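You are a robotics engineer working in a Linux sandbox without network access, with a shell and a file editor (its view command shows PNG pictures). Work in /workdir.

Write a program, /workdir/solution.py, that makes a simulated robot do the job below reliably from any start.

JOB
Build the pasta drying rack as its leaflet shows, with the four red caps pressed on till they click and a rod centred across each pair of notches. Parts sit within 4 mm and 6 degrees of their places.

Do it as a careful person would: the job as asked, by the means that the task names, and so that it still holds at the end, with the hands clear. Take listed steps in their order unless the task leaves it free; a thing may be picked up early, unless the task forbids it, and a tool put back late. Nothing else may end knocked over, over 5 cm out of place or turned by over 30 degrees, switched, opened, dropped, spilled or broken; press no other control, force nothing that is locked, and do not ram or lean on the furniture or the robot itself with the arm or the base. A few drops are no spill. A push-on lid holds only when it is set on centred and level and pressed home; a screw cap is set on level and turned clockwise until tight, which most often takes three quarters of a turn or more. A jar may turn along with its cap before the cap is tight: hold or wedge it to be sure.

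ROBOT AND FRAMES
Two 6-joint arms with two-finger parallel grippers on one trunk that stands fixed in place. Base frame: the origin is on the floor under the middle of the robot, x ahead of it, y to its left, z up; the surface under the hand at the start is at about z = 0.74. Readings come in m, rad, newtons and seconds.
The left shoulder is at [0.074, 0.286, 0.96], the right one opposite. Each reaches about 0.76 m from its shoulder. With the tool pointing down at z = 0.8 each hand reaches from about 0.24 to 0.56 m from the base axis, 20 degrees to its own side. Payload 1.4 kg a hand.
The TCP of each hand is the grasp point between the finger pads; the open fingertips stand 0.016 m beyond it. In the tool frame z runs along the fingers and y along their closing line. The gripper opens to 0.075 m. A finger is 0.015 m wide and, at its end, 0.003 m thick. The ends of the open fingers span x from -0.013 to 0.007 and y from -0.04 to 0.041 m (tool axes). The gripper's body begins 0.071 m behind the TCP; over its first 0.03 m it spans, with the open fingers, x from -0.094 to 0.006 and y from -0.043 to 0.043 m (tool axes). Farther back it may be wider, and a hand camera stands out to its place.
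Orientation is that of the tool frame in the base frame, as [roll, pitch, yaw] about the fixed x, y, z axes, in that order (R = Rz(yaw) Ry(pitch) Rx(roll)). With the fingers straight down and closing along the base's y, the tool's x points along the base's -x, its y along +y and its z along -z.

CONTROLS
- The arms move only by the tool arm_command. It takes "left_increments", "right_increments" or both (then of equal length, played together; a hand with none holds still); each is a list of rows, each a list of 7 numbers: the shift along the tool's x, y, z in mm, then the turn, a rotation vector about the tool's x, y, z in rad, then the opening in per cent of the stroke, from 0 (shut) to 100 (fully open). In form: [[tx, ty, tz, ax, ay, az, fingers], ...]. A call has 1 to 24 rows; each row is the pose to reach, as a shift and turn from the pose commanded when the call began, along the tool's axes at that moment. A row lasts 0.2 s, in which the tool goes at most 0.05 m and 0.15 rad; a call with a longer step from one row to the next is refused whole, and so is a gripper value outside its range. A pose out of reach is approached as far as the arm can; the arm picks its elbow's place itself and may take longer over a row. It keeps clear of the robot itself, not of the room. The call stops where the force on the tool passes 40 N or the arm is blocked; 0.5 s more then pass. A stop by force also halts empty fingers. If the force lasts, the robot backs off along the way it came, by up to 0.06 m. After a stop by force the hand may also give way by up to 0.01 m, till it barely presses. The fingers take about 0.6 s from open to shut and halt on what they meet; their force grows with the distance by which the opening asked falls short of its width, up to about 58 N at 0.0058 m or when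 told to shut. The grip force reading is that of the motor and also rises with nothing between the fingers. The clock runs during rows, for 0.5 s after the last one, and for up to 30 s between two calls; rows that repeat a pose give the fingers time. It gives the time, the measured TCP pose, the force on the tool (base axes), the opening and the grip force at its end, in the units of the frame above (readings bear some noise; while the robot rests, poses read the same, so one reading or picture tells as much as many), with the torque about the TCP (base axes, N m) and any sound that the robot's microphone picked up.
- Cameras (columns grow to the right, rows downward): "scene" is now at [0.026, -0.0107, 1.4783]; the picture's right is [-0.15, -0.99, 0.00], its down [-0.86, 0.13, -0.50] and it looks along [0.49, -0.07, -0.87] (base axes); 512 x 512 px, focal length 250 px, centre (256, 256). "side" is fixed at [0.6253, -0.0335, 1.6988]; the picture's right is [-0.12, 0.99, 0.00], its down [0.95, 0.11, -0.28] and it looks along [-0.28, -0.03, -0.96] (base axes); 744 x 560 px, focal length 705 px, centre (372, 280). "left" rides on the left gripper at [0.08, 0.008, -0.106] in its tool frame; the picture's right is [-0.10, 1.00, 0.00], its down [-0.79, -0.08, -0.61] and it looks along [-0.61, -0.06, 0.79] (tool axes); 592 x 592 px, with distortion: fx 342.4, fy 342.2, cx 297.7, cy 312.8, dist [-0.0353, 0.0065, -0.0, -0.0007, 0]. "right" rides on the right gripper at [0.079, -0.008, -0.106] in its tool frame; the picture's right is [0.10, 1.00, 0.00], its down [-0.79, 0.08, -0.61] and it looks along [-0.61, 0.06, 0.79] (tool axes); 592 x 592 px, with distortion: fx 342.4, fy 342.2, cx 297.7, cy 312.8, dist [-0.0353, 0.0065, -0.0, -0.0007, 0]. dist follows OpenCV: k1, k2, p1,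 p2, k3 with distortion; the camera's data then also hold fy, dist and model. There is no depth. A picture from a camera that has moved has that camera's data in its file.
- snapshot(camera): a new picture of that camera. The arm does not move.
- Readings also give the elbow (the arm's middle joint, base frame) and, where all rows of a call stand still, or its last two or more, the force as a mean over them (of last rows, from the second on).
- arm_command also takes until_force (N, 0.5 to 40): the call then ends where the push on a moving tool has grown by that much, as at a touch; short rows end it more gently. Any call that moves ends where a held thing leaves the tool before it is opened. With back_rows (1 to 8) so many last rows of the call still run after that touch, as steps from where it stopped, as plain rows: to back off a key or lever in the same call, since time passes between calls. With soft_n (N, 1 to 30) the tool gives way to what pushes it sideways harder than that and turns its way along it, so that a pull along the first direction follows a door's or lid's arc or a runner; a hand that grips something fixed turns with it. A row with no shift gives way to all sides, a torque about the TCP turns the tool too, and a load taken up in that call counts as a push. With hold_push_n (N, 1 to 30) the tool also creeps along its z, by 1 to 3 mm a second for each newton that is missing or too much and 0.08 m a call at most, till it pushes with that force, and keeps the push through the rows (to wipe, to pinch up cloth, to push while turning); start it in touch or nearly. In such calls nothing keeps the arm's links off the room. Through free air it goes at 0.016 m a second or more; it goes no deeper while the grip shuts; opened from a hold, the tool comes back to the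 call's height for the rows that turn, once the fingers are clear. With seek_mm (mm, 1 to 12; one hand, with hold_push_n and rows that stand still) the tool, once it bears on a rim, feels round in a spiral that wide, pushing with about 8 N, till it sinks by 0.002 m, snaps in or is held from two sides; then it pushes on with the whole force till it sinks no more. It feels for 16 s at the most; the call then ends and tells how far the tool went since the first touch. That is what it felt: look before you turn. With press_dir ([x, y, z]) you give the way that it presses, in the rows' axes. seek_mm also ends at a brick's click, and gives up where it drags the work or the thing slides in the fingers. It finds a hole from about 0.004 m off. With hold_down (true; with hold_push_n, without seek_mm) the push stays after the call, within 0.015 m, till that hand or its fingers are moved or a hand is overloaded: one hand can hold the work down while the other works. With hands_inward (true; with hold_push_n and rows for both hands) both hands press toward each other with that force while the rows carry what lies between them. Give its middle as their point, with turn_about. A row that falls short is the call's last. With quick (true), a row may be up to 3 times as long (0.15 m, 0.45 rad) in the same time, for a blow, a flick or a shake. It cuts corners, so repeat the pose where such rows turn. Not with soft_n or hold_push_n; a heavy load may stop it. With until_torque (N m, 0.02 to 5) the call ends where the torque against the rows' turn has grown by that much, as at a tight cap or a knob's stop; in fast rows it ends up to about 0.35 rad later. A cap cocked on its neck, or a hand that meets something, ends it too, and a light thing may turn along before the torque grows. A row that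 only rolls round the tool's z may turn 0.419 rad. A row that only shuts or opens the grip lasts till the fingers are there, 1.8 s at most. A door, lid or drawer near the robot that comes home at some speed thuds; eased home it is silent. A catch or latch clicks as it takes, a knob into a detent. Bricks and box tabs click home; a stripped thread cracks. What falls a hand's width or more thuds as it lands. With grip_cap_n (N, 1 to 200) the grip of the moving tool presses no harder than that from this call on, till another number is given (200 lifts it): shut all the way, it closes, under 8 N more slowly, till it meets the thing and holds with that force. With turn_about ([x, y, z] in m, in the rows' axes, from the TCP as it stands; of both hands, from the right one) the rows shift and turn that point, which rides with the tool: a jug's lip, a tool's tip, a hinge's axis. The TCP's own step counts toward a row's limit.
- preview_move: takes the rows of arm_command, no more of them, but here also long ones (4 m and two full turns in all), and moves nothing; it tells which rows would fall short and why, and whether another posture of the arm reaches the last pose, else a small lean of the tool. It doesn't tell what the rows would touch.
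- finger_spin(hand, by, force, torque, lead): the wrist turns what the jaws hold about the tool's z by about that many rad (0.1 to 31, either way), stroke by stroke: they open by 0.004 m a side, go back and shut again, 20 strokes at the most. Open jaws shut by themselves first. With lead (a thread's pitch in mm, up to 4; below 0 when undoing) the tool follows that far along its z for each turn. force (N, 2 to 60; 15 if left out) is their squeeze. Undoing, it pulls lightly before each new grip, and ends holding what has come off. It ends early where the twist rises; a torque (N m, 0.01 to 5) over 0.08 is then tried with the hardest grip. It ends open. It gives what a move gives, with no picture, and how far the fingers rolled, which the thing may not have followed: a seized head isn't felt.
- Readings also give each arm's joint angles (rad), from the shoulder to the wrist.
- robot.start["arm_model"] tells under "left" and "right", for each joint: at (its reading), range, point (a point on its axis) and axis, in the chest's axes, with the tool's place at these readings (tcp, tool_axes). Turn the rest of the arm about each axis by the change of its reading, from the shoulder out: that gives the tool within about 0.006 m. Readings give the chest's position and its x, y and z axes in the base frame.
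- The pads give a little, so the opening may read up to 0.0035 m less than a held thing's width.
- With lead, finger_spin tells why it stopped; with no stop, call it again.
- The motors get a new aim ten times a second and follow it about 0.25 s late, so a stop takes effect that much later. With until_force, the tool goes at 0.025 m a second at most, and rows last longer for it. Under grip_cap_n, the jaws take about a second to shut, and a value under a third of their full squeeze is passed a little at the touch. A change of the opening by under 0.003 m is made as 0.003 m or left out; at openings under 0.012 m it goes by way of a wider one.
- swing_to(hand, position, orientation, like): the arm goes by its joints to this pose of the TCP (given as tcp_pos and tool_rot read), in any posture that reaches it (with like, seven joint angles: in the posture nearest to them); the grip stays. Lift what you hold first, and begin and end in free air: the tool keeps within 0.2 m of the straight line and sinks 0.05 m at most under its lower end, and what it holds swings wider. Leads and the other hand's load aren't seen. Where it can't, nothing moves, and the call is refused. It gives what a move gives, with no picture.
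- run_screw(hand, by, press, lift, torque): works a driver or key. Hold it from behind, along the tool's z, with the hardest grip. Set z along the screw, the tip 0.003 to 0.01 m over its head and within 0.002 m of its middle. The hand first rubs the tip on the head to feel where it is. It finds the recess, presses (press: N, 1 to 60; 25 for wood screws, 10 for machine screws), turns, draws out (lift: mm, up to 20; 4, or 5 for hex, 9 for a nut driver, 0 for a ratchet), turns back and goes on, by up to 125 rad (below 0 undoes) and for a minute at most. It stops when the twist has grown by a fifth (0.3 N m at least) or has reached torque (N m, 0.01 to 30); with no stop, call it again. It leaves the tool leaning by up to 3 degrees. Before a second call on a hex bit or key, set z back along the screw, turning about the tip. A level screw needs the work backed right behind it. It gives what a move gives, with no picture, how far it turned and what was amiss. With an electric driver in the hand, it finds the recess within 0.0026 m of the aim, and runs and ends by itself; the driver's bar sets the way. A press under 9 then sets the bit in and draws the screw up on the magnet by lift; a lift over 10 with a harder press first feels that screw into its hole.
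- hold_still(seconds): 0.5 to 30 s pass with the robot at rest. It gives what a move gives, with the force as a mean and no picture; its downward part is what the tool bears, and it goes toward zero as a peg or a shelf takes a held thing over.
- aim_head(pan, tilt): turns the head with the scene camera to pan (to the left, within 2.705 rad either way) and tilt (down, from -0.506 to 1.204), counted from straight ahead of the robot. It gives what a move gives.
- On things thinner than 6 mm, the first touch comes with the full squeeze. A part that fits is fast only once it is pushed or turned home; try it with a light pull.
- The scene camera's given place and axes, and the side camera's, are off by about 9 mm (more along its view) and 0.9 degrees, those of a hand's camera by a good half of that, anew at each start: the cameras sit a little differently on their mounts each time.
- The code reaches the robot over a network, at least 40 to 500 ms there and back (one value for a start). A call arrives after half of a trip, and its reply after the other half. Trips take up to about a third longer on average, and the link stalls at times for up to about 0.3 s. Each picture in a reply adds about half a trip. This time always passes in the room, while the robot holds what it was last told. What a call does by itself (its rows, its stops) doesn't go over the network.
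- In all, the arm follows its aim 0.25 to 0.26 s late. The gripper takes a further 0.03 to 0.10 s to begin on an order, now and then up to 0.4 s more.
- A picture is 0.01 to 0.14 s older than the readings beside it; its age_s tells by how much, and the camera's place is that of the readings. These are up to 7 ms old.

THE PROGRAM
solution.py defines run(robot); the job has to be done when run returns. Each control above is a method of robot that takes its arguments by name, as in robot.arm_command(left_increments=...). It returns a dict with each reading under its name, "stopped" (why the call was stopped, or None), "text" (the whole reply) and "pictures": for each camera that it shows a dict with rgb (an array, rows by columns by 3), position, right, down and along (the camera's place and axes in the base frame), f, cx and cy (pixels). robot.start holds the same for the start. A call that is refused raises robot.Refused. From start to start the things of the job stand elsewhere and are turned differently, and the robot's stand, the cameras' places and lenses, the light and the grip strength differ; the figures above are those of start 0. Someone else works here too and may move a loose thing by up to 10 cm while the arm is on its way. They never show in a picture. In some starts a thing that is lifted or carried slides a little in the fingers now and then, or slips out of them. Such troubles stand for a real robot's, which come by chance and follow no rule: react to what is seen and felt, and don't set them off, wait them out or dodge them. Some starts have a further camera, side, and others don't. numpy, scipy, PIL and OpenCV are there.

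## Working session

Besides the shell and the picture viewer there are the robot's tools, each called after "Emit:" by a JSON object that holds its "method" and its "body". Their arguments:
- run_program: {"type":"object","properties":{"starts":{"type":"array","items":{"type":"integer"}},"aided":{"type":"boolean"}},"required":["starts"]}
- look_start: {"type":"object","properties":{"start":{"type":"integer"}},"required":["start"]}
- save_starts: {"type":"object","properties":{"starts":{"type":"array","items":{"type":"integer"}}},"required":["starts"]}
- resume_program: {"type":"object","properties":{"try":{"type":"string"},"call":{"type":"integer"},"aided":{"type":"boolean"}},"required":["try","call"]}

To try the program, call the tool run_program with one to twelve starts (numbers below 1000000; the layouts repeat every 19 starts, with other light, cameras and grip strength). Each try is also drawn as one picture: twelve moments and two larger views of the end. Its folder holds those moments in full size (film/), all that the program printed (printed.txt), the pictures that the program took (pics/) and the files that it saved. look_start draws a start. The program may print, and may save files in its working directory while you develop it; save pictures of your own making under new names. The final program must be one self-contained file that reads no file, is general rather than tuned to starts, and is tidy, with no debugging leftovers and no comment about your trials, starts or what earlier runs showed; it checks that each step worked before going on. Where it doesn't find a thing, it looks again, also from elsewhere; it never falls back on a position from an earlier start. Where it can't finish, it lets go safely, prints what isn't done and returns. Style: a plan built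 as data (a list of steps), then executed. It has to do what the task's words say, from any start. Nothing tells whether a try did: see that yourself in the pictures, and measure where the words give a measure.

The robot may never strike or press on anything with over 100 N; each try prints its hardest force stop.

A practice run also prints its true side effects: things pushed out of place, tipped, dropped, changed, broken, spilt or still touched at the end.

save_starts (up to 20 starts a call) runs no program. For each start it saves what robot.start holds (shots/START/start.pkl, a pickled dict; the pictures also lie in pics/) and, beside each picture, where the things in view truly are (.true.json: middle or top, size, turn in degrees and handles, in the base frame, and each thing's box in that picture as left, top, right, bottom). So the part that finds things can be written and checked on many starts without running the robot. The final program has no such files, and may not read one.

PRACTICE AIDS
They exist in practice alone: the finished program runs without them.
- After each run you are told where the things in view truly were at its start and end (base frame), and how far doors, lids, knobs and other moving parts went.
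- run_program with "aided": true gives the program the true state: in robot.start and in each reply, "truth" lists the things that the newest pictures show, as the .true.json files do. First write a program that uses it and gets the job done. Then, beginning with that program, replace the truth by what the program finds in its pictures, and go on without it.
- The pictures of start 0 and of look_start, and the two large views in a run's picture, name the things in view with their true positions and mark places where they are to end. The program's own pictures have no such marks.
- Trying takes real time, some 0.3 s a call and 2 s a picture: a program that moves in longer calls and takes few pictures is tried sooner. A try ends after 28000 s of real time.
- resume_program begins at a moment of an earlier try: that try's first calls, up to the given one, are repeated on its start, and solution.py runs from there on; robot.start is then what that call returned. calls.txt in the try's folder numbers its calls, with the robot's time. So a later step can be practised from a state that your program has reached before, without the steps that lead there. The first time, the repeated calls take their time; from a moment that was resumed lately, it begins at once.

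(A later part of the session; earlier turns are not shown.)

Emit:
{"method": "run_program", "body": {"starts": [57,58,59,60,61,62,63,64,65,66], "aided": true}}

```text
start 57: the program ran to its end; ended at 881 s after 478 calls; force stops 0; side effects: none; picture: runs/031_start57/film.png
truly, at the start (base frame, m): rack base middle [0.454, -0.064, 0.754], turned -90.0 degrees; rack post middle [0.373, -0.328, 0.848], turned -80.0 degrees; rack post middle [0.424, -0.318, 0.848], turned -80.0 degrees; rack post middle [0.475, -0.309, 0.848], turned -80.0 degrees; rack post middle [0.526, -0.299, 0.848], turned -80.0 degrees; notched rail middle [0.352, -0.084, 0.751], turned -91.0 degrees; notched rail middle [0.258, -0.04, 0.751], turned -77.0 degrees; drying rod middle [0.418, 0.234, 0.758], turned -95.0 degrees; drying rod middle [0.416, 0.207, 0.758], turned -95.0 degrees; drying rod middle [0.413, 0.18, 0.758], turned -95.0 degrees; drying rod middle [0.411, 0.153, 0.758], turned -95.0 degrees; drying rod middle [0.409, 0.126, 0.758], turned -95.0 degrees; drying rod middle [0.406, 0.099, 0.758], turned -95.0 degrees; post cap middle [0.233, -0.236, 0.75], turned 161.0 degrees; post cap middle [0.282, -0.227, 0.75], turned 61.0 degrees; post cap middle [0.249, -0.303, 0.75], turned 89.0 degrees
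truly, at the end (base frame, m): rack base middle [0.454, -0.064, 0.754], turned -90.0 degrees; rack post middle [0.505, 0.047, 0.849], turned -30.0 degrees; rack post middle [0.507, -0.174, 0.849], turned -60.0 degrees; rack post middle [0.401, 0.046, 0.85], turned -40.0 degrees; rack post middle [0.402, -0.174, 0.85], turned -61.0 degrees; notched rail middle [0.506, -0.064, 0.929], turned -90.0 degrees; notched rail middle [0.402, -0.064, 0.929], turned -90.0 degrees; drying rod middle [0.418, 0.234, 0.758], turned -95.0 degrees; drying rod middle [0.416, 0.207, 0.758], turned -95.0 degrees; drying rod middle [0.413, 0.18, 0.758], turned -95.0 degrees; drying rod middle [0.411, 0.153, 0.758], turned -95.0 degrees; drying rod middle [0.409, 0.126, 0.758], turned -95.0 degrees; drying rod middle [0.406, 0.099, 0.758], turned -95.0 degrees; post cap middle [0.401, 0.045, 0.951], turned 170.0 degrees; post cap middle [0.505, 0.047, 0.951], turned 100.0 degrees; post cap middle [0.438, -0.234, 0.75], turned 42.0 degrees
fit the far right post: dev drop
fit the far right post: the post does not sit right
fit the near rail: dev drop
fit the far right cap: dev drop
fit the near right cap: no arm can bring a cap there
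fit the near right cap: no arm can bring a cap there
fit the near right cap: no arm can bring a cap there
fit the near right cap: no arm can bring a cap there
fit the near right cap: no arm can bring a cap there
Not done: fit the near right cap; fit the rod 1; fit the rod 2; fit the rod 3; fit the rod 4; fit the rod 5; fit the rod 6; check the rack; take the hands away

start 58: the program ran to its end; ended at 1007 s after 696 calls; force stops 0; side effects: none; picture: runs/031_start58/film.png
truly, at the start (base frame, m): rack base middle [0.503, -0.074, 0.754], turned -93.0 degrees; rack post middle [0.398, -0.263, 0.848], turned -98.0 degrees; rack post middle [0.449, -0.27, 0.848], turned -98.0 degrees; rack post middle [0.501, -0.277, 0.848], turned -98.0 degrees; rack post middle [0.552, -0.285, 0.848], turned -98.0 degrees; notched rail middle [0.364, -0.095, 0.751], turned -87.0 degrees; notched rail middle [0.3, -0.078, 0.751], turned -93.0 degrees; drying rod middle [0.339, 0.228, 0.758], turned -84.0 degrees; drying rod middle [0.342, 0.201, 0.758], turned -84.0 degrees; drying rod middle [0.345, 0.175, 0.758], turned -84.0 degrees; drying rod middle [0.347, 0.148, 0.758], turned -84.0 degrees; drying rod middle [0.35, 0.121, 0.758], turned -84.0 degrees; drying rod middle [0.353, 0.094, 0.758], turned -84.0 degrees; post cap middle [0.655, -0.306, 0.75], turned 180.0 degrees; post cap middle [0.277, -0.255, 0.75], turned -63.0 degrees; post cap middle [0.308, -0.31, 0.75], turned -79.0 degrees
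truly, at the end (base frame, m): rack base middle [0.503, -0.074, 0.754], turned -93.0 degrees; rack post middle [0.56, 0.034, 0.849], turned -80.0 degrees; rack post middle [0.549, -0.186, 0.849], turned -85.0 degrees; rack post middle [0.456, 0.039, 0.849], turned -72.0 degrees; rack post middle [0.446, -0.181, 0.849], turned -88.0 degrees; notched rail middle [0.554, -0.077, 0.929], turned -93.0 degrees; notched rail middle [0.451, -0.071, 0.929], turned -93.0 degrees; drying rod middle [0.339, 0.228, 0.758], turned -84.0 degrees; drying rod middle [0.342, 0.201, 0.758], turned -84.0 degrees; drying rod middle [0.355, 0.175, 0.758], turned 96.0 degrees; drying rod middle [0.502, -0.09, 0.935], turned -93.0 degrees; drying rod middle [0.501, -0.123, 0.935], turned -93.0 degrees; drying rod middle [0.499, -0.157, 0.935], turned -93.0 degrees; post cap middle [0.446, -0.181, 0.951], turned -169.0 degrees; post cap middle [0.56, 0.033, 0.951], turned -46.0 degrees; post cap middle [0.456, 0.039, 0.951], turned 25.0 degrees
fit the near right post: dev drop
fit the near rail: dev drop
fit the far left cap: dev drop
fit the near right cap: the cap is not where it was
fit the near right cap: the fingers are not round the cap
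fit the rod 4: dev drop
fit the rod 4: the right arm finds no clear way
fit the rod 4: the right arm finds no clear way
fit the rod 4: the right arm finds no clear way
fit the rod 4: the right arm finds no clear way
Not done: fit the rod 4; fit the rod 5; fit the rod 6; check the rack; take the hands away

start 59: the program ran to its end; ended at 1301 s after 778 calls; force stops 0; side effects: none; picture: runs/031_start59/film.png
truly, at the start (base frame, m): rack base middle [0.466, -0.072, 0.754], turned -90.0 degrees; rack post middle [0.437, -0.259, 0.848], turned -84.0 degrees; rack post middle [0.488, -0.254, 0.848], turned -84.0 degrees; rack post middle [0.54, -0.248, 0.848], turned -84.0 degrees; rack post middle [0.592, -0.243, 0.848], turned -84.0 degrees; notched rail middle [0.352, -0.069, 0.751], turned -94.0 degrees; notched rail middle [0.268, 0.017, 0.751], turned 74.0 degrees; drying rod middle [0.464, 0.227, 0.758], turned -92.0 degrees; drying rod middle [0.463, 0.2, 0.758], turned -92.0 degrees; drying rod middle [0.463, 0.173, 0.758], turned -92.0 degrees; drying rod middle [0.462, 0.146, 0.758], turned -92.0 degrees; drying rod middle [0.461, 0.119, 0.758], turned -92.0 degrees; drying rod middle [0.46, 0.092, 0.758], turned -92.0 degrees; post cap middle [0.266, -0.285, 0.75], turned 94.0 degrees; post cap middle [0.632, -0.187, 0.75], turned 74.0 degrees; post cap middle [0.376, -0.292, 0.75], turned 168.0 degrees
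truly, at the end (base frame, m): rack base middle [0.465, -0.071, 0.754], turned -91.0 degrees; rack post middle [0.518, 0.039, 0.849], turned -166.0 degrees; rack post middle [0.515, -0.181, 0.849], turned -76.0 degrees; rack post middle [0.414, 0.04, 0.85], turned -56.0 degrees; rack post middle [0.411, -0.18, 0.85], turned -75.0 degrees; notched rail middle [0.517, -0.072, 0.929], turned -91.0 degrees; notched rail middle [0.412, -0.07, 0.929], turned 89.0 degrees; drying rod middle [0.464, 0.227, 0.758], turned -92.0 degrees; drying rod middle [0.463, 0.2, 0.758], turned -92.0 degrees; drying rod middle [0.463, 0.173, 0.758], turned -92.0 degrees; drying rod middle [0.462, 0.146, 0.758], turned -92.0 degrees; drying rod middle [0.461, 0.119, 0.758], turned -92.0 degrees; drying rod middle [0.46, 0.092, 0.758], turned -92.0 degrees; post cap middle [0.515, -0.181, 0.951], turned 39.0 degrees; post cap middle [0.414, 0.039, 0.951], turned 71.0 degrees; post cap middle [0.428, -0.219, 0.751], turned 65.0 degrees
fit the far left post: dev drop
fit the far left post: the post does not go in
fit the near rail: dev drop
fit the far right cap: dev drop
fit the near left cap: the cap is not where it was
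fit the near left cap: the cap is not where it was
fit the near right cap: no arm can bring a cap there
fit the near right cap: no arm can bring a cap there
fit the near right cap: no arm can bring a cap there
fit the near right cap: no arm can bring a cap there
fit the near right cap: no arm can bring a cap there
Not done: fit the near right cap; fit the rod 1; fit the rod 2; fit the rod 3; fit the rod 4; fit the rod 5; fit the rod 6; check the rack; take the hands away

start 60: the program ran to its end; ended at 1133 s after 545 calls; force stops 0; side effects: none; picture: runs/031_start60/film.png
truly, at the start (base frame, m): rack base middle [0.474, -0.029, 0.754], turned -101.0 degrees; rack post middle [0.402, -0.215, 0.848], turned -92.0 degrees; rack post middle [0.453, -0.217, 0.848], turned -92.0 degrees; rack post middle [0.505, -0.219, 0.848], turned -92.0 degrees; rack post middle [0.557, -0.221, 0.848], turned -92.0 degrees; notched rail middle [0.337, -0.03, 0.751], turned -91.0 degrees; notched rail middle [0.272, -0.068, 0.751], turned -86.0 degrees; drying rod middle [0.485, 0.284, 0.758], turned -89.0 degrees; drying rod middle [0.485, 0.257, 0.758], turned -89.0 degrees; drying rod middle [0.485, 0.23, 0.758], turned -89.0 degrees; drying rod middle [0.485, 0.203, 0.758], turned -89.0 degrees; drying rod middle [0.486, 0.176, 0.758], turned -89.0 degrees; drying rod middle [0.486, 0.149, 0.758], turned -89.0 degrees; post cap middle [0.323, -0.218, 0.75], turned -2.0 degrees; post cap middle [0.405, -0.304, 0.75], turned 142.0 degrees; post cap middle [0.603, -0.131, 0.75], turned 162.0 degrees
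truly, at the end (base frame, m): rack base middle [0.474, -0.03, 0.754], turned -101.0 degrees; rack post middle [0.546, 0.069, 0.849], turned -64.0 degrees; rack post middle [0.505, -0.147, 0.849], turned -94.0 degrees; rack post middle [0.444, 0.088, 0.849], turned -55.0 degrees; rack post middle [0.403, -0.128, 0.849], turned -71.0 degrees; notched rail middle [0.449, -0.027, 0.779], turned -102.0 degrees; notched rail middle [0.526, -0.039, 0.929], turned -101.0 degrees; drying rod middle [0.485, 0.284, 0.758], turned -89.0 degrees; drying rod middle [0.485, 0.257, 0.758], turned -89.0 degrees; drying rod middle [0.485, 0.23, 0.758], turned -89.0 degrees; drying rod middle [0.485, 0.203, 0.758], turned -89.0 degrees; drying rod middle [0.486, 0.176, 0.758], turned -89.0 degrees; drying rod middle [0.486, 0.149, 0.758], turned -89.0 degrees; post cap middle [0.323, -0.218, 0.75], turned -2.0 degrees; post cap middle [0.405, -0.304, 0.75], turned 142.0 degrees; post cap middle [0.603, -0.131, 0.75], turned 162.0 degrees
fit the near rail: dev drop
fit the near rail: a rail is not found again
fit the near rail: a rail is not found again
fit the near rail: a rail is not found again
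fit the near rail: a rail is not found again
Not done: fit the near rail; fit the far left cap; fit the far right cap; fit the near left cap; fit the near right cap; fit the rod 1; fit the rod 2; fit the rod 3; fit the rod 4; fit the rod 5; fit the rod 6; check the rack; take the hands away

start 61: the program ran to its end; ended at 397 s after 215 calls; force stops 0; side effects: none; picture: runs/031_start61/film.png
truly, at the start (base frame, m): rack base middle [0.458, -0.073, 0.754], turned -91.0 degrees; rack post middle [0.388, -0.288, 0.848], turned -87.0 degrees; rack post middle [0.44, -0.286, 0.848], turned -87.0 degrees; rack post middle [0.492, -0.283, 0.848], turned -87.0 degrees; rack post middle [0.544, -0.28, 0.848], turned -87.0 degrees; notched rail middle [0.348, -0.081, 0.751], turned -89.0 degrees; notched rail middle [0.245, -0.03, 0.751], turned -94.0 degrees; drying rod middle [0.48, 0.227, 0.758], turned -83.0 degrees; drying rod middle [0.483, 0.2, 0.758], turned -83.0 degrees; drying rod middle [0.487, 0.173, 0.758], turned -83.0 degrees; drying rod middle [0.49, 0.146, 0.758], turned -83.0 degrees; drying rod middle [0.493, 0.119, 0.758], turned -83.0 degrees; drying rod middle [0.496, 0.093, 0.758], turned -83.0 degrees; post cap middle [0.314, -0.272, 0.75], turned -163.0 degrees; post cap middle [0.237, -0.231, 0.75], turned -109.0 degrees; post cap middle [0.601, -0.312, 0.75], turned 142.0 degrees
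truly, at the end (base frame, m): rack base middle [0.458, -0.073, 0.754], turned -91.0 degrees; rack post middle [0.512, 0.037, 0.849], turned -47.0 degrees; rack post middle [0.509, -0.183, 0.849], turned -67.0 degrees; rack post middle [0.408, 0.038, 0.849], turned -48.0 degrees; rack post middle [0.648, -0.276, 0.759], turned -89.0 degrees; notched rail middle [0.348, -0.081, 0.751], turned -89.0 degrees; notched rail middle [0.245, -0.03, 0.751], turned -94.0 degrees; drying rod middle [0.48, 0.227, 0.758], turned -83.0 degrees; drying rod middle [0.483, 0.2, 0.758], turned -83.0 degrees; drying rod middle [0.487, 0.173, 0.758], turned -83.0 degrees; drying rod middle [0.49, 0.146, 0.758], turned -83.0 degrees; drying rod middle [0.493, 0.119, 0.758], turned -83.0 degrees; drying rod middle [0.496, 0.093, 0.758], turned -83.0 degrees; post cap middle [0.314, -0.272, 0.75], turned -163.0 degrees; post cap middle [0.237, -0.231, 0.75], turned -109.0 degrees; post cap middle [0.601, -0.312, 0.75], turned 142.0 degrees
fit the near right post: dev drop
fit the near right post: no arm can bring a post there
fit the near right post: no arm can bring a post there
fit the near right post: no arm can bring a post there
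fit the near right post: no arm can bring a post there
Not done: fit the near right post; fit the far rail; fit the near rail; fit the far left cap; fit the far right cap; fit the near left cap; fit the near right cap; fit the rod 1; fit the rod 2; fit the rod 3; fit the rod 4; fit the rod 5; fit the rod 6; check the rack; take the hands away

start 62: the program ran to its end; ended at 1548 s after 892 calls; force stops 0; side effects: ml cap tipped; ml cap was pushed out of place; picture: runs/031_start62/film.png
truly, at the start (base frame, m): rack base middle [0.472, -0.034, 0.754], turned -95.0 degrees; rack post middle [0.374, -0.21, 0.848], turned -94.0 degrees; rack post middle [0.426, -0.214, 0.848], turned -94.0 degrees; rack post middle [0.478, -0.218, 0.848], turned -94.0 degrees; rack post middle [0.53, -0.222, 0.848], turned -94.0 degrees; notched rail middle [0.343, -0.018, 0.751], turned -92.0 degrees; notched rail middle [0.279, 0.026, 0.751], turned -96.0 degrees; drying rod middle [0.458, 0.283, 0.758], turned -90.0 degrees; drying rod middle [0.458, 0.256, 0.758], turned -90.0 degrees; drying rod middle [0.458, 0.229, 0.758], turned -90.0 degrees; drying rod middle [0.458, 0.202, 0.758], turned -90.0 degrees; drying rod middle [0.458, 0.175, 0.758], turned -90.0 degrees; drying rod middle [0.458, 0.148, 0.758], turned -90.0 degrees; post cap middle [0.242, -0.251, 0.75], turned -93.0 degrees; post cap middle [0.458, -0.276, 0.75], turned 176.0 degrees; post cap middle [0.536, -0.298, 0.75], turned -6.0 degrees
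truly, at the end (base frame, m): rack base middle [0.477, -0.033, 0.754], turned -97.0 degrees; rack post middle [0.542, 0.07, 0.849], turned -62.0 degrees; rack post middle [0.516, -0.148, 0.849], turned -85.0 degrees; rack post middle [0.438, 0.082, 0.849], turned 97.0 degrees; rack post middle [0.413, -0.136, 0.849], turned -83.0 degrees; notched rail middle [0.529, -0.04, 0.929], turned -96.0 degrees; notched rail middle [0.425, -0.027, 0.929], turned -96.0 degrees; drying rod middle [0.458, 0.283, 0.758], turned -90.0 degrees; drying rod middle [0.458, 0.256, 0.758], turned -90.0 degrees; drying rod middle [0.458, 0.23, 0.758], turned -90.0 degrees; drying rod middle [0.458, 0.202, 0.758], turned -90.0 degrees; drying rod middle [0.458, 0.175, 0.758], turned -90.0 degrees; drying rod middle [0.458, 0.148, 0.758], turned -90.0 degrees; post cap middle [0.242, -0.251, 0.75], turned -93.0 degrees; post cap middle [0.458, -0.276, 0.75], turned 176.0 degrees; post cap middle [0.536, -0.298, 0.75], turned -6.0 degrees
fit the near left post: dev drop
fit the near left post: the post does not go in
fit the near rail: dev drop
fit the far left cap: dev drop
fit the far left cap: the cap is not seen in its seat
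fit the far left cap: a cap is not found again
fit the far left cap: a cap is not found again
fit the far left cap: a cap is not found again
Not done: fit the far left cap; fit the far right cap; fit the near left cap; fit the near right cap; fit the rod 1; fit the rod 2; fit the rod 3; fit the rod 4; fit the rod 5; fit the rod 6; check the rack; take the hands away

start 63: the program ran to its end; ended at 1739 s after 969 calls; force stops 0; side effects: none; picture: runs/031_start63/film.png
truly, at the start (base frame, m): rack base middle [0.469, -0.091, 0.754], turned -91.0 degrees; rack post middle [0.393, -0.269, 0.848], turned -90.0 degrees; rack post middle [0.445, -0.269, 0.848], turned -90.0 degrees; rack post middle [0.497, -0.269, 0.848], turned -90.0 degrees; rack post middle [0.549, -0.27, 0.848], turned -90.0 degrees; notched rail middle [0.358, -0.086, 0.751], turned -95.0 degrees; notched rail middle [0.284, -0.082, 0.751], turned -93.0 degrees; drying rod middle [0.43, 0.225, 0.758], turned -102.0 degrees; drying rod middle [0.424, 0.199, 0.758], turned -102.0 degrees; drying rod middle [0.418, 0.172, 0.758], turned -102.0 degrees; drying rod middle [0.413, 0.146, 0.758], turned -102.0 degrees; drying rod middle [0.407, 0.12, 0.758], turned -102.0 degrees; drying rod middle [0.401, 0.093, 0.758], turned -102.0 degrees; post cap middle [0.4, -0.335, 0.75], turned -117.0 degrees; post cap middle [0.597, -0.351, 0.75], turned 26.0 degrees; post cap middle [0.608, -0.309, 0.75], turned 174.0 degrees
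truly, at the end (base frame, m): rack base middle [0.469, -0.091, 0.754], turned -91.0 degrees; rack post middle [0.522, 0.018, 0.849], turned -61.0 degrees; rack post middle [0.52, -0.202, 0.849], turned -71.0 degrees; rack post middle [0.418, 0.019, 0.849], turned -9.0 degrees; rack post middle [0.417, -0.201, 0.849], turned -80.0 degrees; notched rail middle [0.417, -0.091, 0.929], turned -91.0 degrees; notched rail middle [0.521, -0.092, 0.929], turned -90.0 degrees; drying rod middle [0.468, -0.075, 0.935], turned -91.0 degrees; drying rod middle [0.469, -0.041, 0.935], turned -90.0 degrees; drying rod middle [0.469, -0.008, 0.935], turned -91.0 degrees; drying rod middle [0.469, -0.14, 0.935], turned -91.0 degrees; drying rod middle [0.468, -0.174, 0.935], turned -91.0 degrees; drying rod middle [0.468, -0.108, 0.935], turned -91.0 degrees; post cap middle [0.52, -0.202, 0.951], turned -98.0 degrees; post cap middle [0.418, 0.019, 0.951], turned 68.0 degrees; post cap middle [0.417, -0.201, 0.951], turned -157.0 degrees
fit the near left post: dev drop
fit the far rail: the rail is not where it was
fit the far rail: dev drop
fit the near left cap: dev drop
fit the rod 5: dev drop

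start 64: the program ran to its end; ended at 1060 s after 477 calls; force stops 0; side effects: dr post1 on the floor; picture: runs/031_start64/film.png
truly, at the start (base frame, m): rack base middle [0.406, -0.087, 0.754], turned -89.0 degrees; rack post middle [0.275, -0.28, 0.848], turned -84.0 degrees; rack post middle [0.327, -0.274, 0.848], turned -84.0 degrees; rack post middle [0.379, -0.269, 0.848], turned -84.0 degrees; rack post middle [0.431, -0.263, 0.848], turned -84.0 degrees; notched rail middle [0.293, -0.054, 0.751], turned -88.0 degrees; notched rail middle [0.23, 0.005, 0.751], turned -92.0 degrees; drying rod middle [0.414, 0.219, 0.758], turned -85.0 degrees; drying rod middle [0.416, 0.192, 0.758], turned -85.0 degrees; drying rod middle [0.419, 0.165, 0.758], turned -85.0 degrees; drying rod middle [0.421, 0.139, 0.758], turned -85.0 degrees; drying rod middle [0.424, 0.112, 0.758], turned -85.0 degrees; drying rod middle [0.427, 0.085, 0.758], turned -85.0 degrees; post cap middle [0.534, -0.227, 0.75], turned 89.0 degrees; post cap middle [0.633, -0.308, 0.75], turned -131.0 degrees; post cap middle [0.489, -0.29, 0.75], turned -19.0 degrees
truly, at the end (base frame, m): rack base middle [0.406, -0.087, 0.754], turned -89.0 degrees; rack post middle [0.456, 0.024, 0.849], turned -63.0 degrees; rack post middle [0.395, -0.895, 0.009], turned 178.0 degrees; rack post middle [0.379, -0.269, 0.848], turned -85.0 degrees; rack post middle [0.431, -0.263, 0.848], turned -84.0 degrees; notched rail middle [0.391, -0.086, 0.779], turned -89.0 degrees; notched rail middle [0.304, -0.077, 0.751], turned -90.0 degrees; drying rod middle [0.414, 0.219, 0.758], turned -85.0 degrees; drying rod middle [0.416, 0.192, 0.758], turned -85.0 degrees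; drying rod middle [0.419, 0.165, 0.758], turned -85.0 degrees; drying rod middle [0.421, 0.139, 0.758], turned -85.0 degrees; drying rod middle [0.424, 0.112, 0.758], turned -85.0 degrees; drying rod middle [0.427, 0.085, 0.758], turned -85.0 degrees; post cap middle [0.534, -0.227, 0.75], turned 89.0 degrees; post cap middle [0.288, -0.218, 0.75], turned 105.0 degrees; post cap middle [0.489, -0.29, 0.75], turned -19.0 degrees
bring the rails within reach: the right arm was stopped: stopped in row 15 (right hand): the held thing left the tool; the commanded pose is now the measured one
bring the rails within reach: the right arm was stopped: stopped in row 1 (right hand): the held thing left the tool; the commanded pose is now the measured one
fit the far right post: dev drop
fit the far right post: a post is not found again
fit the far right post: the post is not where it was
fit the far right post: a post is not found again
fit the far right post: a post is not found again
Not done: fit the far right post; fit the near left post; fit the near right post; fit the far rail; fit the near rail; fit the far left cap; fit the far right cap; fit the near left cap; fit the near right cap; fit the rod 1; fit the rod 2; fit the rod 3; fit the rod 4; fit the rod 5; fit the rod 6; check the rack; take the hands away

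start 65: the program ran to its end; ended at 396 s after 204 calls; force stops 0; side effects: none; picture: runs/031_start65/film.png
truly, at the start (base frame, m): rack base middle [0.507, -0.14, 0.754], turned -87.0 degrees; rack post middle [0.432, -0.315, 0.848], turned -90.0 degrees; rack post middle [0.484, -0.315, 0.848], turned -90.0 degrees; rack post middle [0.536, -0.315, 0.848], turned -90.0 degrees; rack post middle [0.588, -0.315, 0.848], turned -90.0 degrees; notched rail middle [0.405, -0.13, 0.751], turned -90.0 degrees; notched rail middle [0.332, -0.081, 0.751], turned -101.0 degrees; drying rod middle [0.489, 0.176, 0.758], turned -79.0 degrees; drying rod middle [0.495, 0.15, 0.758], turned -79.0 degrees; drying rod middle [0.5, 0.123, 0.758], turned -79.0 degrees; drying rod middle [0.505, 0.097, 0.758], turned -79.0 degrees; drying rod middle [0.51, 0.07, 0.758], turned -79.0 degrees; drying rod middle [0.516, 0.044, 0.758], turned -79.0 degrees; post cap middle [0.332, -0.33, 0.75], turned 142.0 degrees; post cap middle [0.379, -0.302, 0.75], turned 4.0 degrees; post cap middle [0.589, -0.382, 0.75], turned 50.0 degrees
truly, at the end (base frame, m): rack base middle [0.507, -0.14, 0.754], turned -87.0 degrees; rack post middle [0.553, -0.027, 0.849], turned -53.0 degrees; rack post middle [0.565, -0.247, 0.849], turned -96.0 degrees; rack post middle [0.635, -0.15, 0.749], turned 174.0 degrees; rack post middle [0.449, -0.033, 0.849], turned -56.0 degrees; notched rail middle [0.405, -0.13, 0.751], turned -90.0 degrees; notched rail middle [0.332, -0.081, 0.751], turned -101.0 degrees; drying rod middle [0.489, 0.176, 0.758], turned -79.0 degrees; drying rod middle [0.495, 0.15, 0.758], turned -79.0 degrees; drying rod middle [0.5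, 0.123, 0.758], turned -79.0 degrees; drying rod middle [0.505, 0.097, 0.758], turned -79.0 degrees; drying rod middle [0.51, 0.07, 0.758], turned -79.0 degrees; drying rod middle [0.516, 0.044, 0.758], turned -79.0 degrees; post cap middle [0.332, -0.33, 0.75], turned 142.0 degrees; post cap middle [0.379, -0.302, 0.75], turned 4.0 degrees; post cap middle [0.589, -0.382, 0.75], turned 50.0 degrees
fit the near left post: dev drop
fit the near right post: no arm can bring a post there
fit the near right post: no arm can bring a post there
fit the near right post: no arm can bring a post there
fit the near right post: no arm can bring a post there
fit the near right post: no arm can bring a post there
Not done: fit the near right post; fit the far rail; fit the near rail; fit the far left cap; fit the far right cap; fit the near left cap; fit the near right cap; fit the rod 1; fit the rod 2; fit the rod 3; fit the rod 4; fit the rod 5; fit the rod 6; check the rack; take the hands away

start 66: the program ran to its end; ended at 1643 s after 926 calls; force stops 0; side effects: ml cap was pushed out of place; picture: runs/031_start66/film.png
truly, at the start (base frame, m): rack base middle [0.455, -0.028, 0.754], turned -91.0 degrees; rack post middle [0.4, -0.2, 0.848], turned -91.0 degrees; rack post middle [0.452, -0.201, 0.848], turned -91.0 degrees; rack post middle [0.504, -0.202, 0.848], turned -91.0 degrees; rack post middle [0.556, -0.203, 0.848], turned -91.0 degrees; notched rail middle [0.346, -0.032, 0.751], turned -95.0 degrees; notched rail middle [0.277, -0.026, 0.751], turned -87.0 degrees; drying rod middle [0.526, 0.276, 0.758], turned -102.0 degrees; drying rod middle [0.521, 0.25, 0.758], turned -102.0 degrees; drying rod middle [0.515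, 0.224, 0.758], turned -102.0 degrees; drying rod middle [0.51, 0.197, 0.758], turned -102.0 degrees; drying rod middle [0.504, 0.171, 0.758], turned -102.0 degrees; drying rod middle [0.498, 0.144, 0.758], turned -102.0 degrees; post cap middle [0.381, -0.26, 0.75], turned 171.0 degrees; post cap middle [0.597, -0.269, 0.75], turned -101.0 degrees; post cap middle [0.458, -0.273, 0.75], turned 148.0 degrees
truly, at the end (base frame, m): rack base middle [0.455, -0.028, 0.754], turned -91.0 degrees; rack post middle [0.509, 0.081, 0.849], turned -73.0 degrees; rack post middle [0.505, -0.139, 0.849], turned 93.0 degrees; rack post middle [0.405, 0.083, 0.849], turned -53.0 degrees; rack post middle [0.401, -0.137, 0.849], turned -73.0 degrees; notched rail middle [0.507, -0.029, 0.929], turned -91.0 degrees; notched rail middle [0.403, -0.027, 0.929], turned -91.0 degrees; drying rod middle [0.454, 0.022, 0.935], turned -91.0 degrees; drying rod middle [0.454, -0.012, 0.935], turned -91.0 degrees; drying rod middle [0.455, -0.044, 0.935], turned -91.0 degrees; drying rod middle [0.453, -0.111, 0.935], turned -91.0 degrees; drying rod middle [0.453, -0.078, 0.935], turned -91.0 degrees; drying rod middle [0.455, 0.054, 0.935], turned -91.0 degrees; post cap middle [0.505, -0.139, 0.951], turned -180.0 degrees; post cap middle [0.405, 0.083, 0.951], turned -62.0 degrees; post cap middle [0.584, -0.15, 0.752], turned 40.0 degrees
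fit the far right post: dev drop
fit the far right post: something is in the way of the left hand
fit the far rail: dev drop
fit the far left cap: dev drop
fit the rod 3: dev drop
check the rack: not in place: far left cap
check the rack: no arm can bring a cap there
check the rack: no arm can bring a cap there
check the rack: no arm can bring a cap there
Not done: check the rack; take the hands away
```

```bash
cd /workdir; for s in 62 66; do echo == $s; awk '/DROP cap/{f=1} f' runs/031_start$s/notes.txt | grep -E "DROP|TROUBLE|choice|=====|gone|truth|layover|guess.* 0\.[6-9][0-9]*$" | cut -c1-200 | head -24; done; grep -h "cap (" runs/031_start62/notes.txt runs/031_start66/notes.txt | cut -c1-200
```

```text
== 62
[619] DROP cap [471.3, -18.3, 972.8] opening 0
[620] TROUBLE fit the far left cap dev drop
[633]   guess [376.0, 352.0, 740.0, 0.0, 0.0, 0.0] [375.0, 345.5, 740.0, 0.2, -0.3, 0.1] 0.6538
[633]   guess [376.0, 350.0, 740.0, 0.0, 0.0, 0.0] [376.3, 352.1, 735.3, 1.1, -35.2, 56.1] 0.9067
[633]   guess [376.0, 350.0, 761.0, 0.0, 0.4, 0.0] [376.0, 351.9, 753.3, 49.7, 3117.3, 47.7] 0.8831
[633]   guess [365.5, 350.0, 750.5, 0.0, 1570.8, 0.0] [365.3, 348.8, 749.8, 94.6, 1568.1, -43.5] 0.75
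[633]   guess [368.6, 342.6, 750.5, -613.9, 1482.2, 613.9] [371.7, 346.1, 748.5, -790.4, 1628.4, 660.8] 0.77
[633]   guess [376.0, 339.5, 750.5, -1209.2, 1209.2, 1209.2] [374.4, 341.4, 751.6, -1327.6, 1472.8, 925.8] 0.8469
[633]   guess [383.4, 342.6, 750.5, -1760.0, 729.0, 1760.0] [384.3, 346.6, 747.0, -1847.6, 593.7, 1958.0] 0.8247
[633]   guess [386.5, 350.0, 750.5, -0.2, 0.0, 0.2] [385.0, 347.3, 749.5, -2137.5, 138.6, 2155.4] 0.8
[633]   guess [376.0, 360.5, 750.5, 1209.2, 1209.2, -1209.2] [376.9, 357.6, 746.1, 1085.0, 903.1, -1417.3] 0.8469
[633]   guess [368.6, 357.4, 750.5, 613.9, 1482.2, -613.9] [369.7, 360.7, 745.2, 426.6, 1535.4, -460.7] 0.7865
[633] truth cap[-79.6, 60.3, -12.2]
[633]  choice left -0.58 [376.3, 352.1, 735.3] tilt 32 spin 0.00
[660] truth cap[2.4, -0.8, 110.9]
[670] truth cap[1.0, -1.1, 111.3]
[678] truth cap[-1.1, -0.2, 111.2]
[688] truth cap[3.3, -1.9, 111.2]
[700] truth cap[3.9, 1.1, 111.0]
[708] truth cap[2.1, -3.5, 110.9]
[718] truth cap[-1.7, 1.0, 107.6]
[727] TROUBLE fit the far left cap the cap is not seen in its seat
[738]   guess [533.4, 78.6, 778.5, -1760.0, 729.0, 1760.0] [532.8, 76.7, 777.1, -1695.3, 811.0, 1691.1] 0.8152
[738]   guess [518.6, 93.4, 778.5, 613.9, 1482.2, -613.9] [517.5, 90.4, 782.9, 620.8, 1501.6, -638.8] 0.6344
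== 66
[479] DROP cap [621.6, -98.9, 996.0] opening 0
[480] TROUBLE fit the far left cap dev drop
[491]   guess [586.0, -152.0, 740.0, 0.0, 0.0, 0.0] [585.8, -151.3, 744.7, 155.5, 93.7, -31.3] 0.6194
[491]   guess [575.5, -152.0, 750.5, 0.0, 1570.8, 0.0] [576.7, -152.6, 753.4, 31.3, 1572.4, -30.6] 0.6385
[491]   guess [586.0, -162.5, 750.5, -1209.2, 1209.2, 1209.2] [584.1, -162.3, 752.2, -1100.9, 1239.2, 1159.2] 0.75
[491]   guess [596.5, -152.0, 750.5, -0.2, 0.0, 0.2] [595.4, -152.7, 751.3, -2296.9, 81.6, 2089.9] 0.6693
[491]   guess [586.0, -141.5, 750.5, 1209.2, 1209.2, -1209.2] [586.3, -143.2, 753.1, 1314.7, 1268.7, -1268.1] 0.7833
[500]   guess [575.5, -152.0, 750.5, 0.0, 1570.8, 0.0] [576.0, -151.9, 753.9, 68.5, 1490.5, -72.0] 0.6118
[500]   guess [586.0, -162.5, 750.5, -1209.2, 1209.2, 1209.2] [584.1, -162.0, 751.6, -1093.0, 1179.7, 1130.0] 0.7607
[500]   guess [596.5, -152.0, 750.5, -0.2, 0.0, 0.2] [595.7, -153.0, 751.6, -2329.5, 105.7, 1966.7] 0.6946
[500]   guess [586.0, -141.5, 750.5, 1209.2, 1209.2, -1209.2] [585.0, -142.8, 754.5, 1328.4, 1235.2, -1235.1] 0.7791
[520]   guess [386.0, 350.0, 740.0, 0.0, 0.0, 0.0] [383.5, 340.9, 740.0, 0.8, 0.7, -0.0] 0.8348
[520]   guess [380.0, 328.0, 740.0, 0.0, 0.0, 0.0] [383.6, 342.2, 739.9, 0.0, -0.8, -0.0] 0.7826
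[520]   guess [575.5, -152.0, 750.5, 0.0, 1570.8, 0.0] [575.6, -152.5, 752.3, 43.7, 1444.6, -64.4] 0.607
[520]   guess [578.6, -159.4, 750.5, -613.9, 1482.2, 613.9] [579.7, -160.4, 754.4, -893.7, 1504.8, 735.2] 0.6281
[520]   guess [586.0, -162.5, 750.5, -1209.2, 1209.2, 1209.2] [584.4, -162.0, 750.9, -1024.7, 1079.1, 1281.8] 0.8319
[520]   guess [596.5, -152.0, 750.5, -0.2, 0.0, 0.2] [594.8, -152.3, 750.6, -2296.1, 70.3, 2062.7] 0.6275
[520]   guess [586.0, -141.5, 750.5, 1209.2, 1209.2, -1209.2] [586.0, -143.1, 753.3, 1341.6, 1294.7, -1218.7] 0.842
[520]   guess [645.5, 546.0, 764.5, 0.0, 1570.8, 0.0] [646.9, 545.3, 766.7, 90.9, 1367.5, -26.0] 0.7216
[520]   guess [648.6, 538.6, 764.5, -613.9, 1482.2, 613.9] [651.6, 539.2, 768.9, -734.4, 1619.6, 653.3] 0.6593
[520]   guess [656.0, 535.5, 764.5, -1209.2, 1209.2, 1209.2] [653.0, 536.5, 770.1, -997.2, 1177.9, 1148.7] 0.6105
[520]   guess [666.5, 546.0, 764.5, -0.2, 0.0, 0.2] [666.1, 544.9, 767.5, -2300.5, 88.7, 2123.1] 0.6814
[520]   guess [663.4, 553.4, 764.5, 1760.0, 729.0, -1760.0] [661.2, 549.9, 767.0, 1596.2, 749.2, -1821.1] 0.6522
[535]   guess [384.0, 344.0, 740.0, 0.0, 0.0, 0.0] [383.7, 344.5, 739.6, 0.3, -0.3, -0.0] 0.6561
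[36] cap ([375.7, 355.1], 0.67) ([263.1, -145.4], 1.0) ([475.7, -264.8], 1.0) ([258.4, -247.1], 0.98)
[36] cap ([263.0, -145.5], 1.0) ([475.6, -264.8], 1.0) ([258.3, -247.1], 0.98) ([375.7, 355.0], 0.67)
[36] cap ([263.0, -145.5], 1.0) ([475.7, -264.8], 1.0) ([258.4, -247.1], 0.98) ([554.5, -284.3], 1.0)
[36] cap ([382.8, 345.2], 0.72) ([381.5, -261.0], 0.99) ([459.0, -275.0], 1.0) ([598.3, -271.1], 1.0)
[36] cap ([381.4, -261.0], 0.99) ([458.8, -275.0], 1.0) ([598.1, -271.1], 1.0) ([382.8, 345.2], 0.72)
[36] cap ([381.4, -260.9], 0.99) ([458.8, -275.0], 1.0) ([598.1, -271.1], 1.0) ([600.6, -109.6], 0.98)
```

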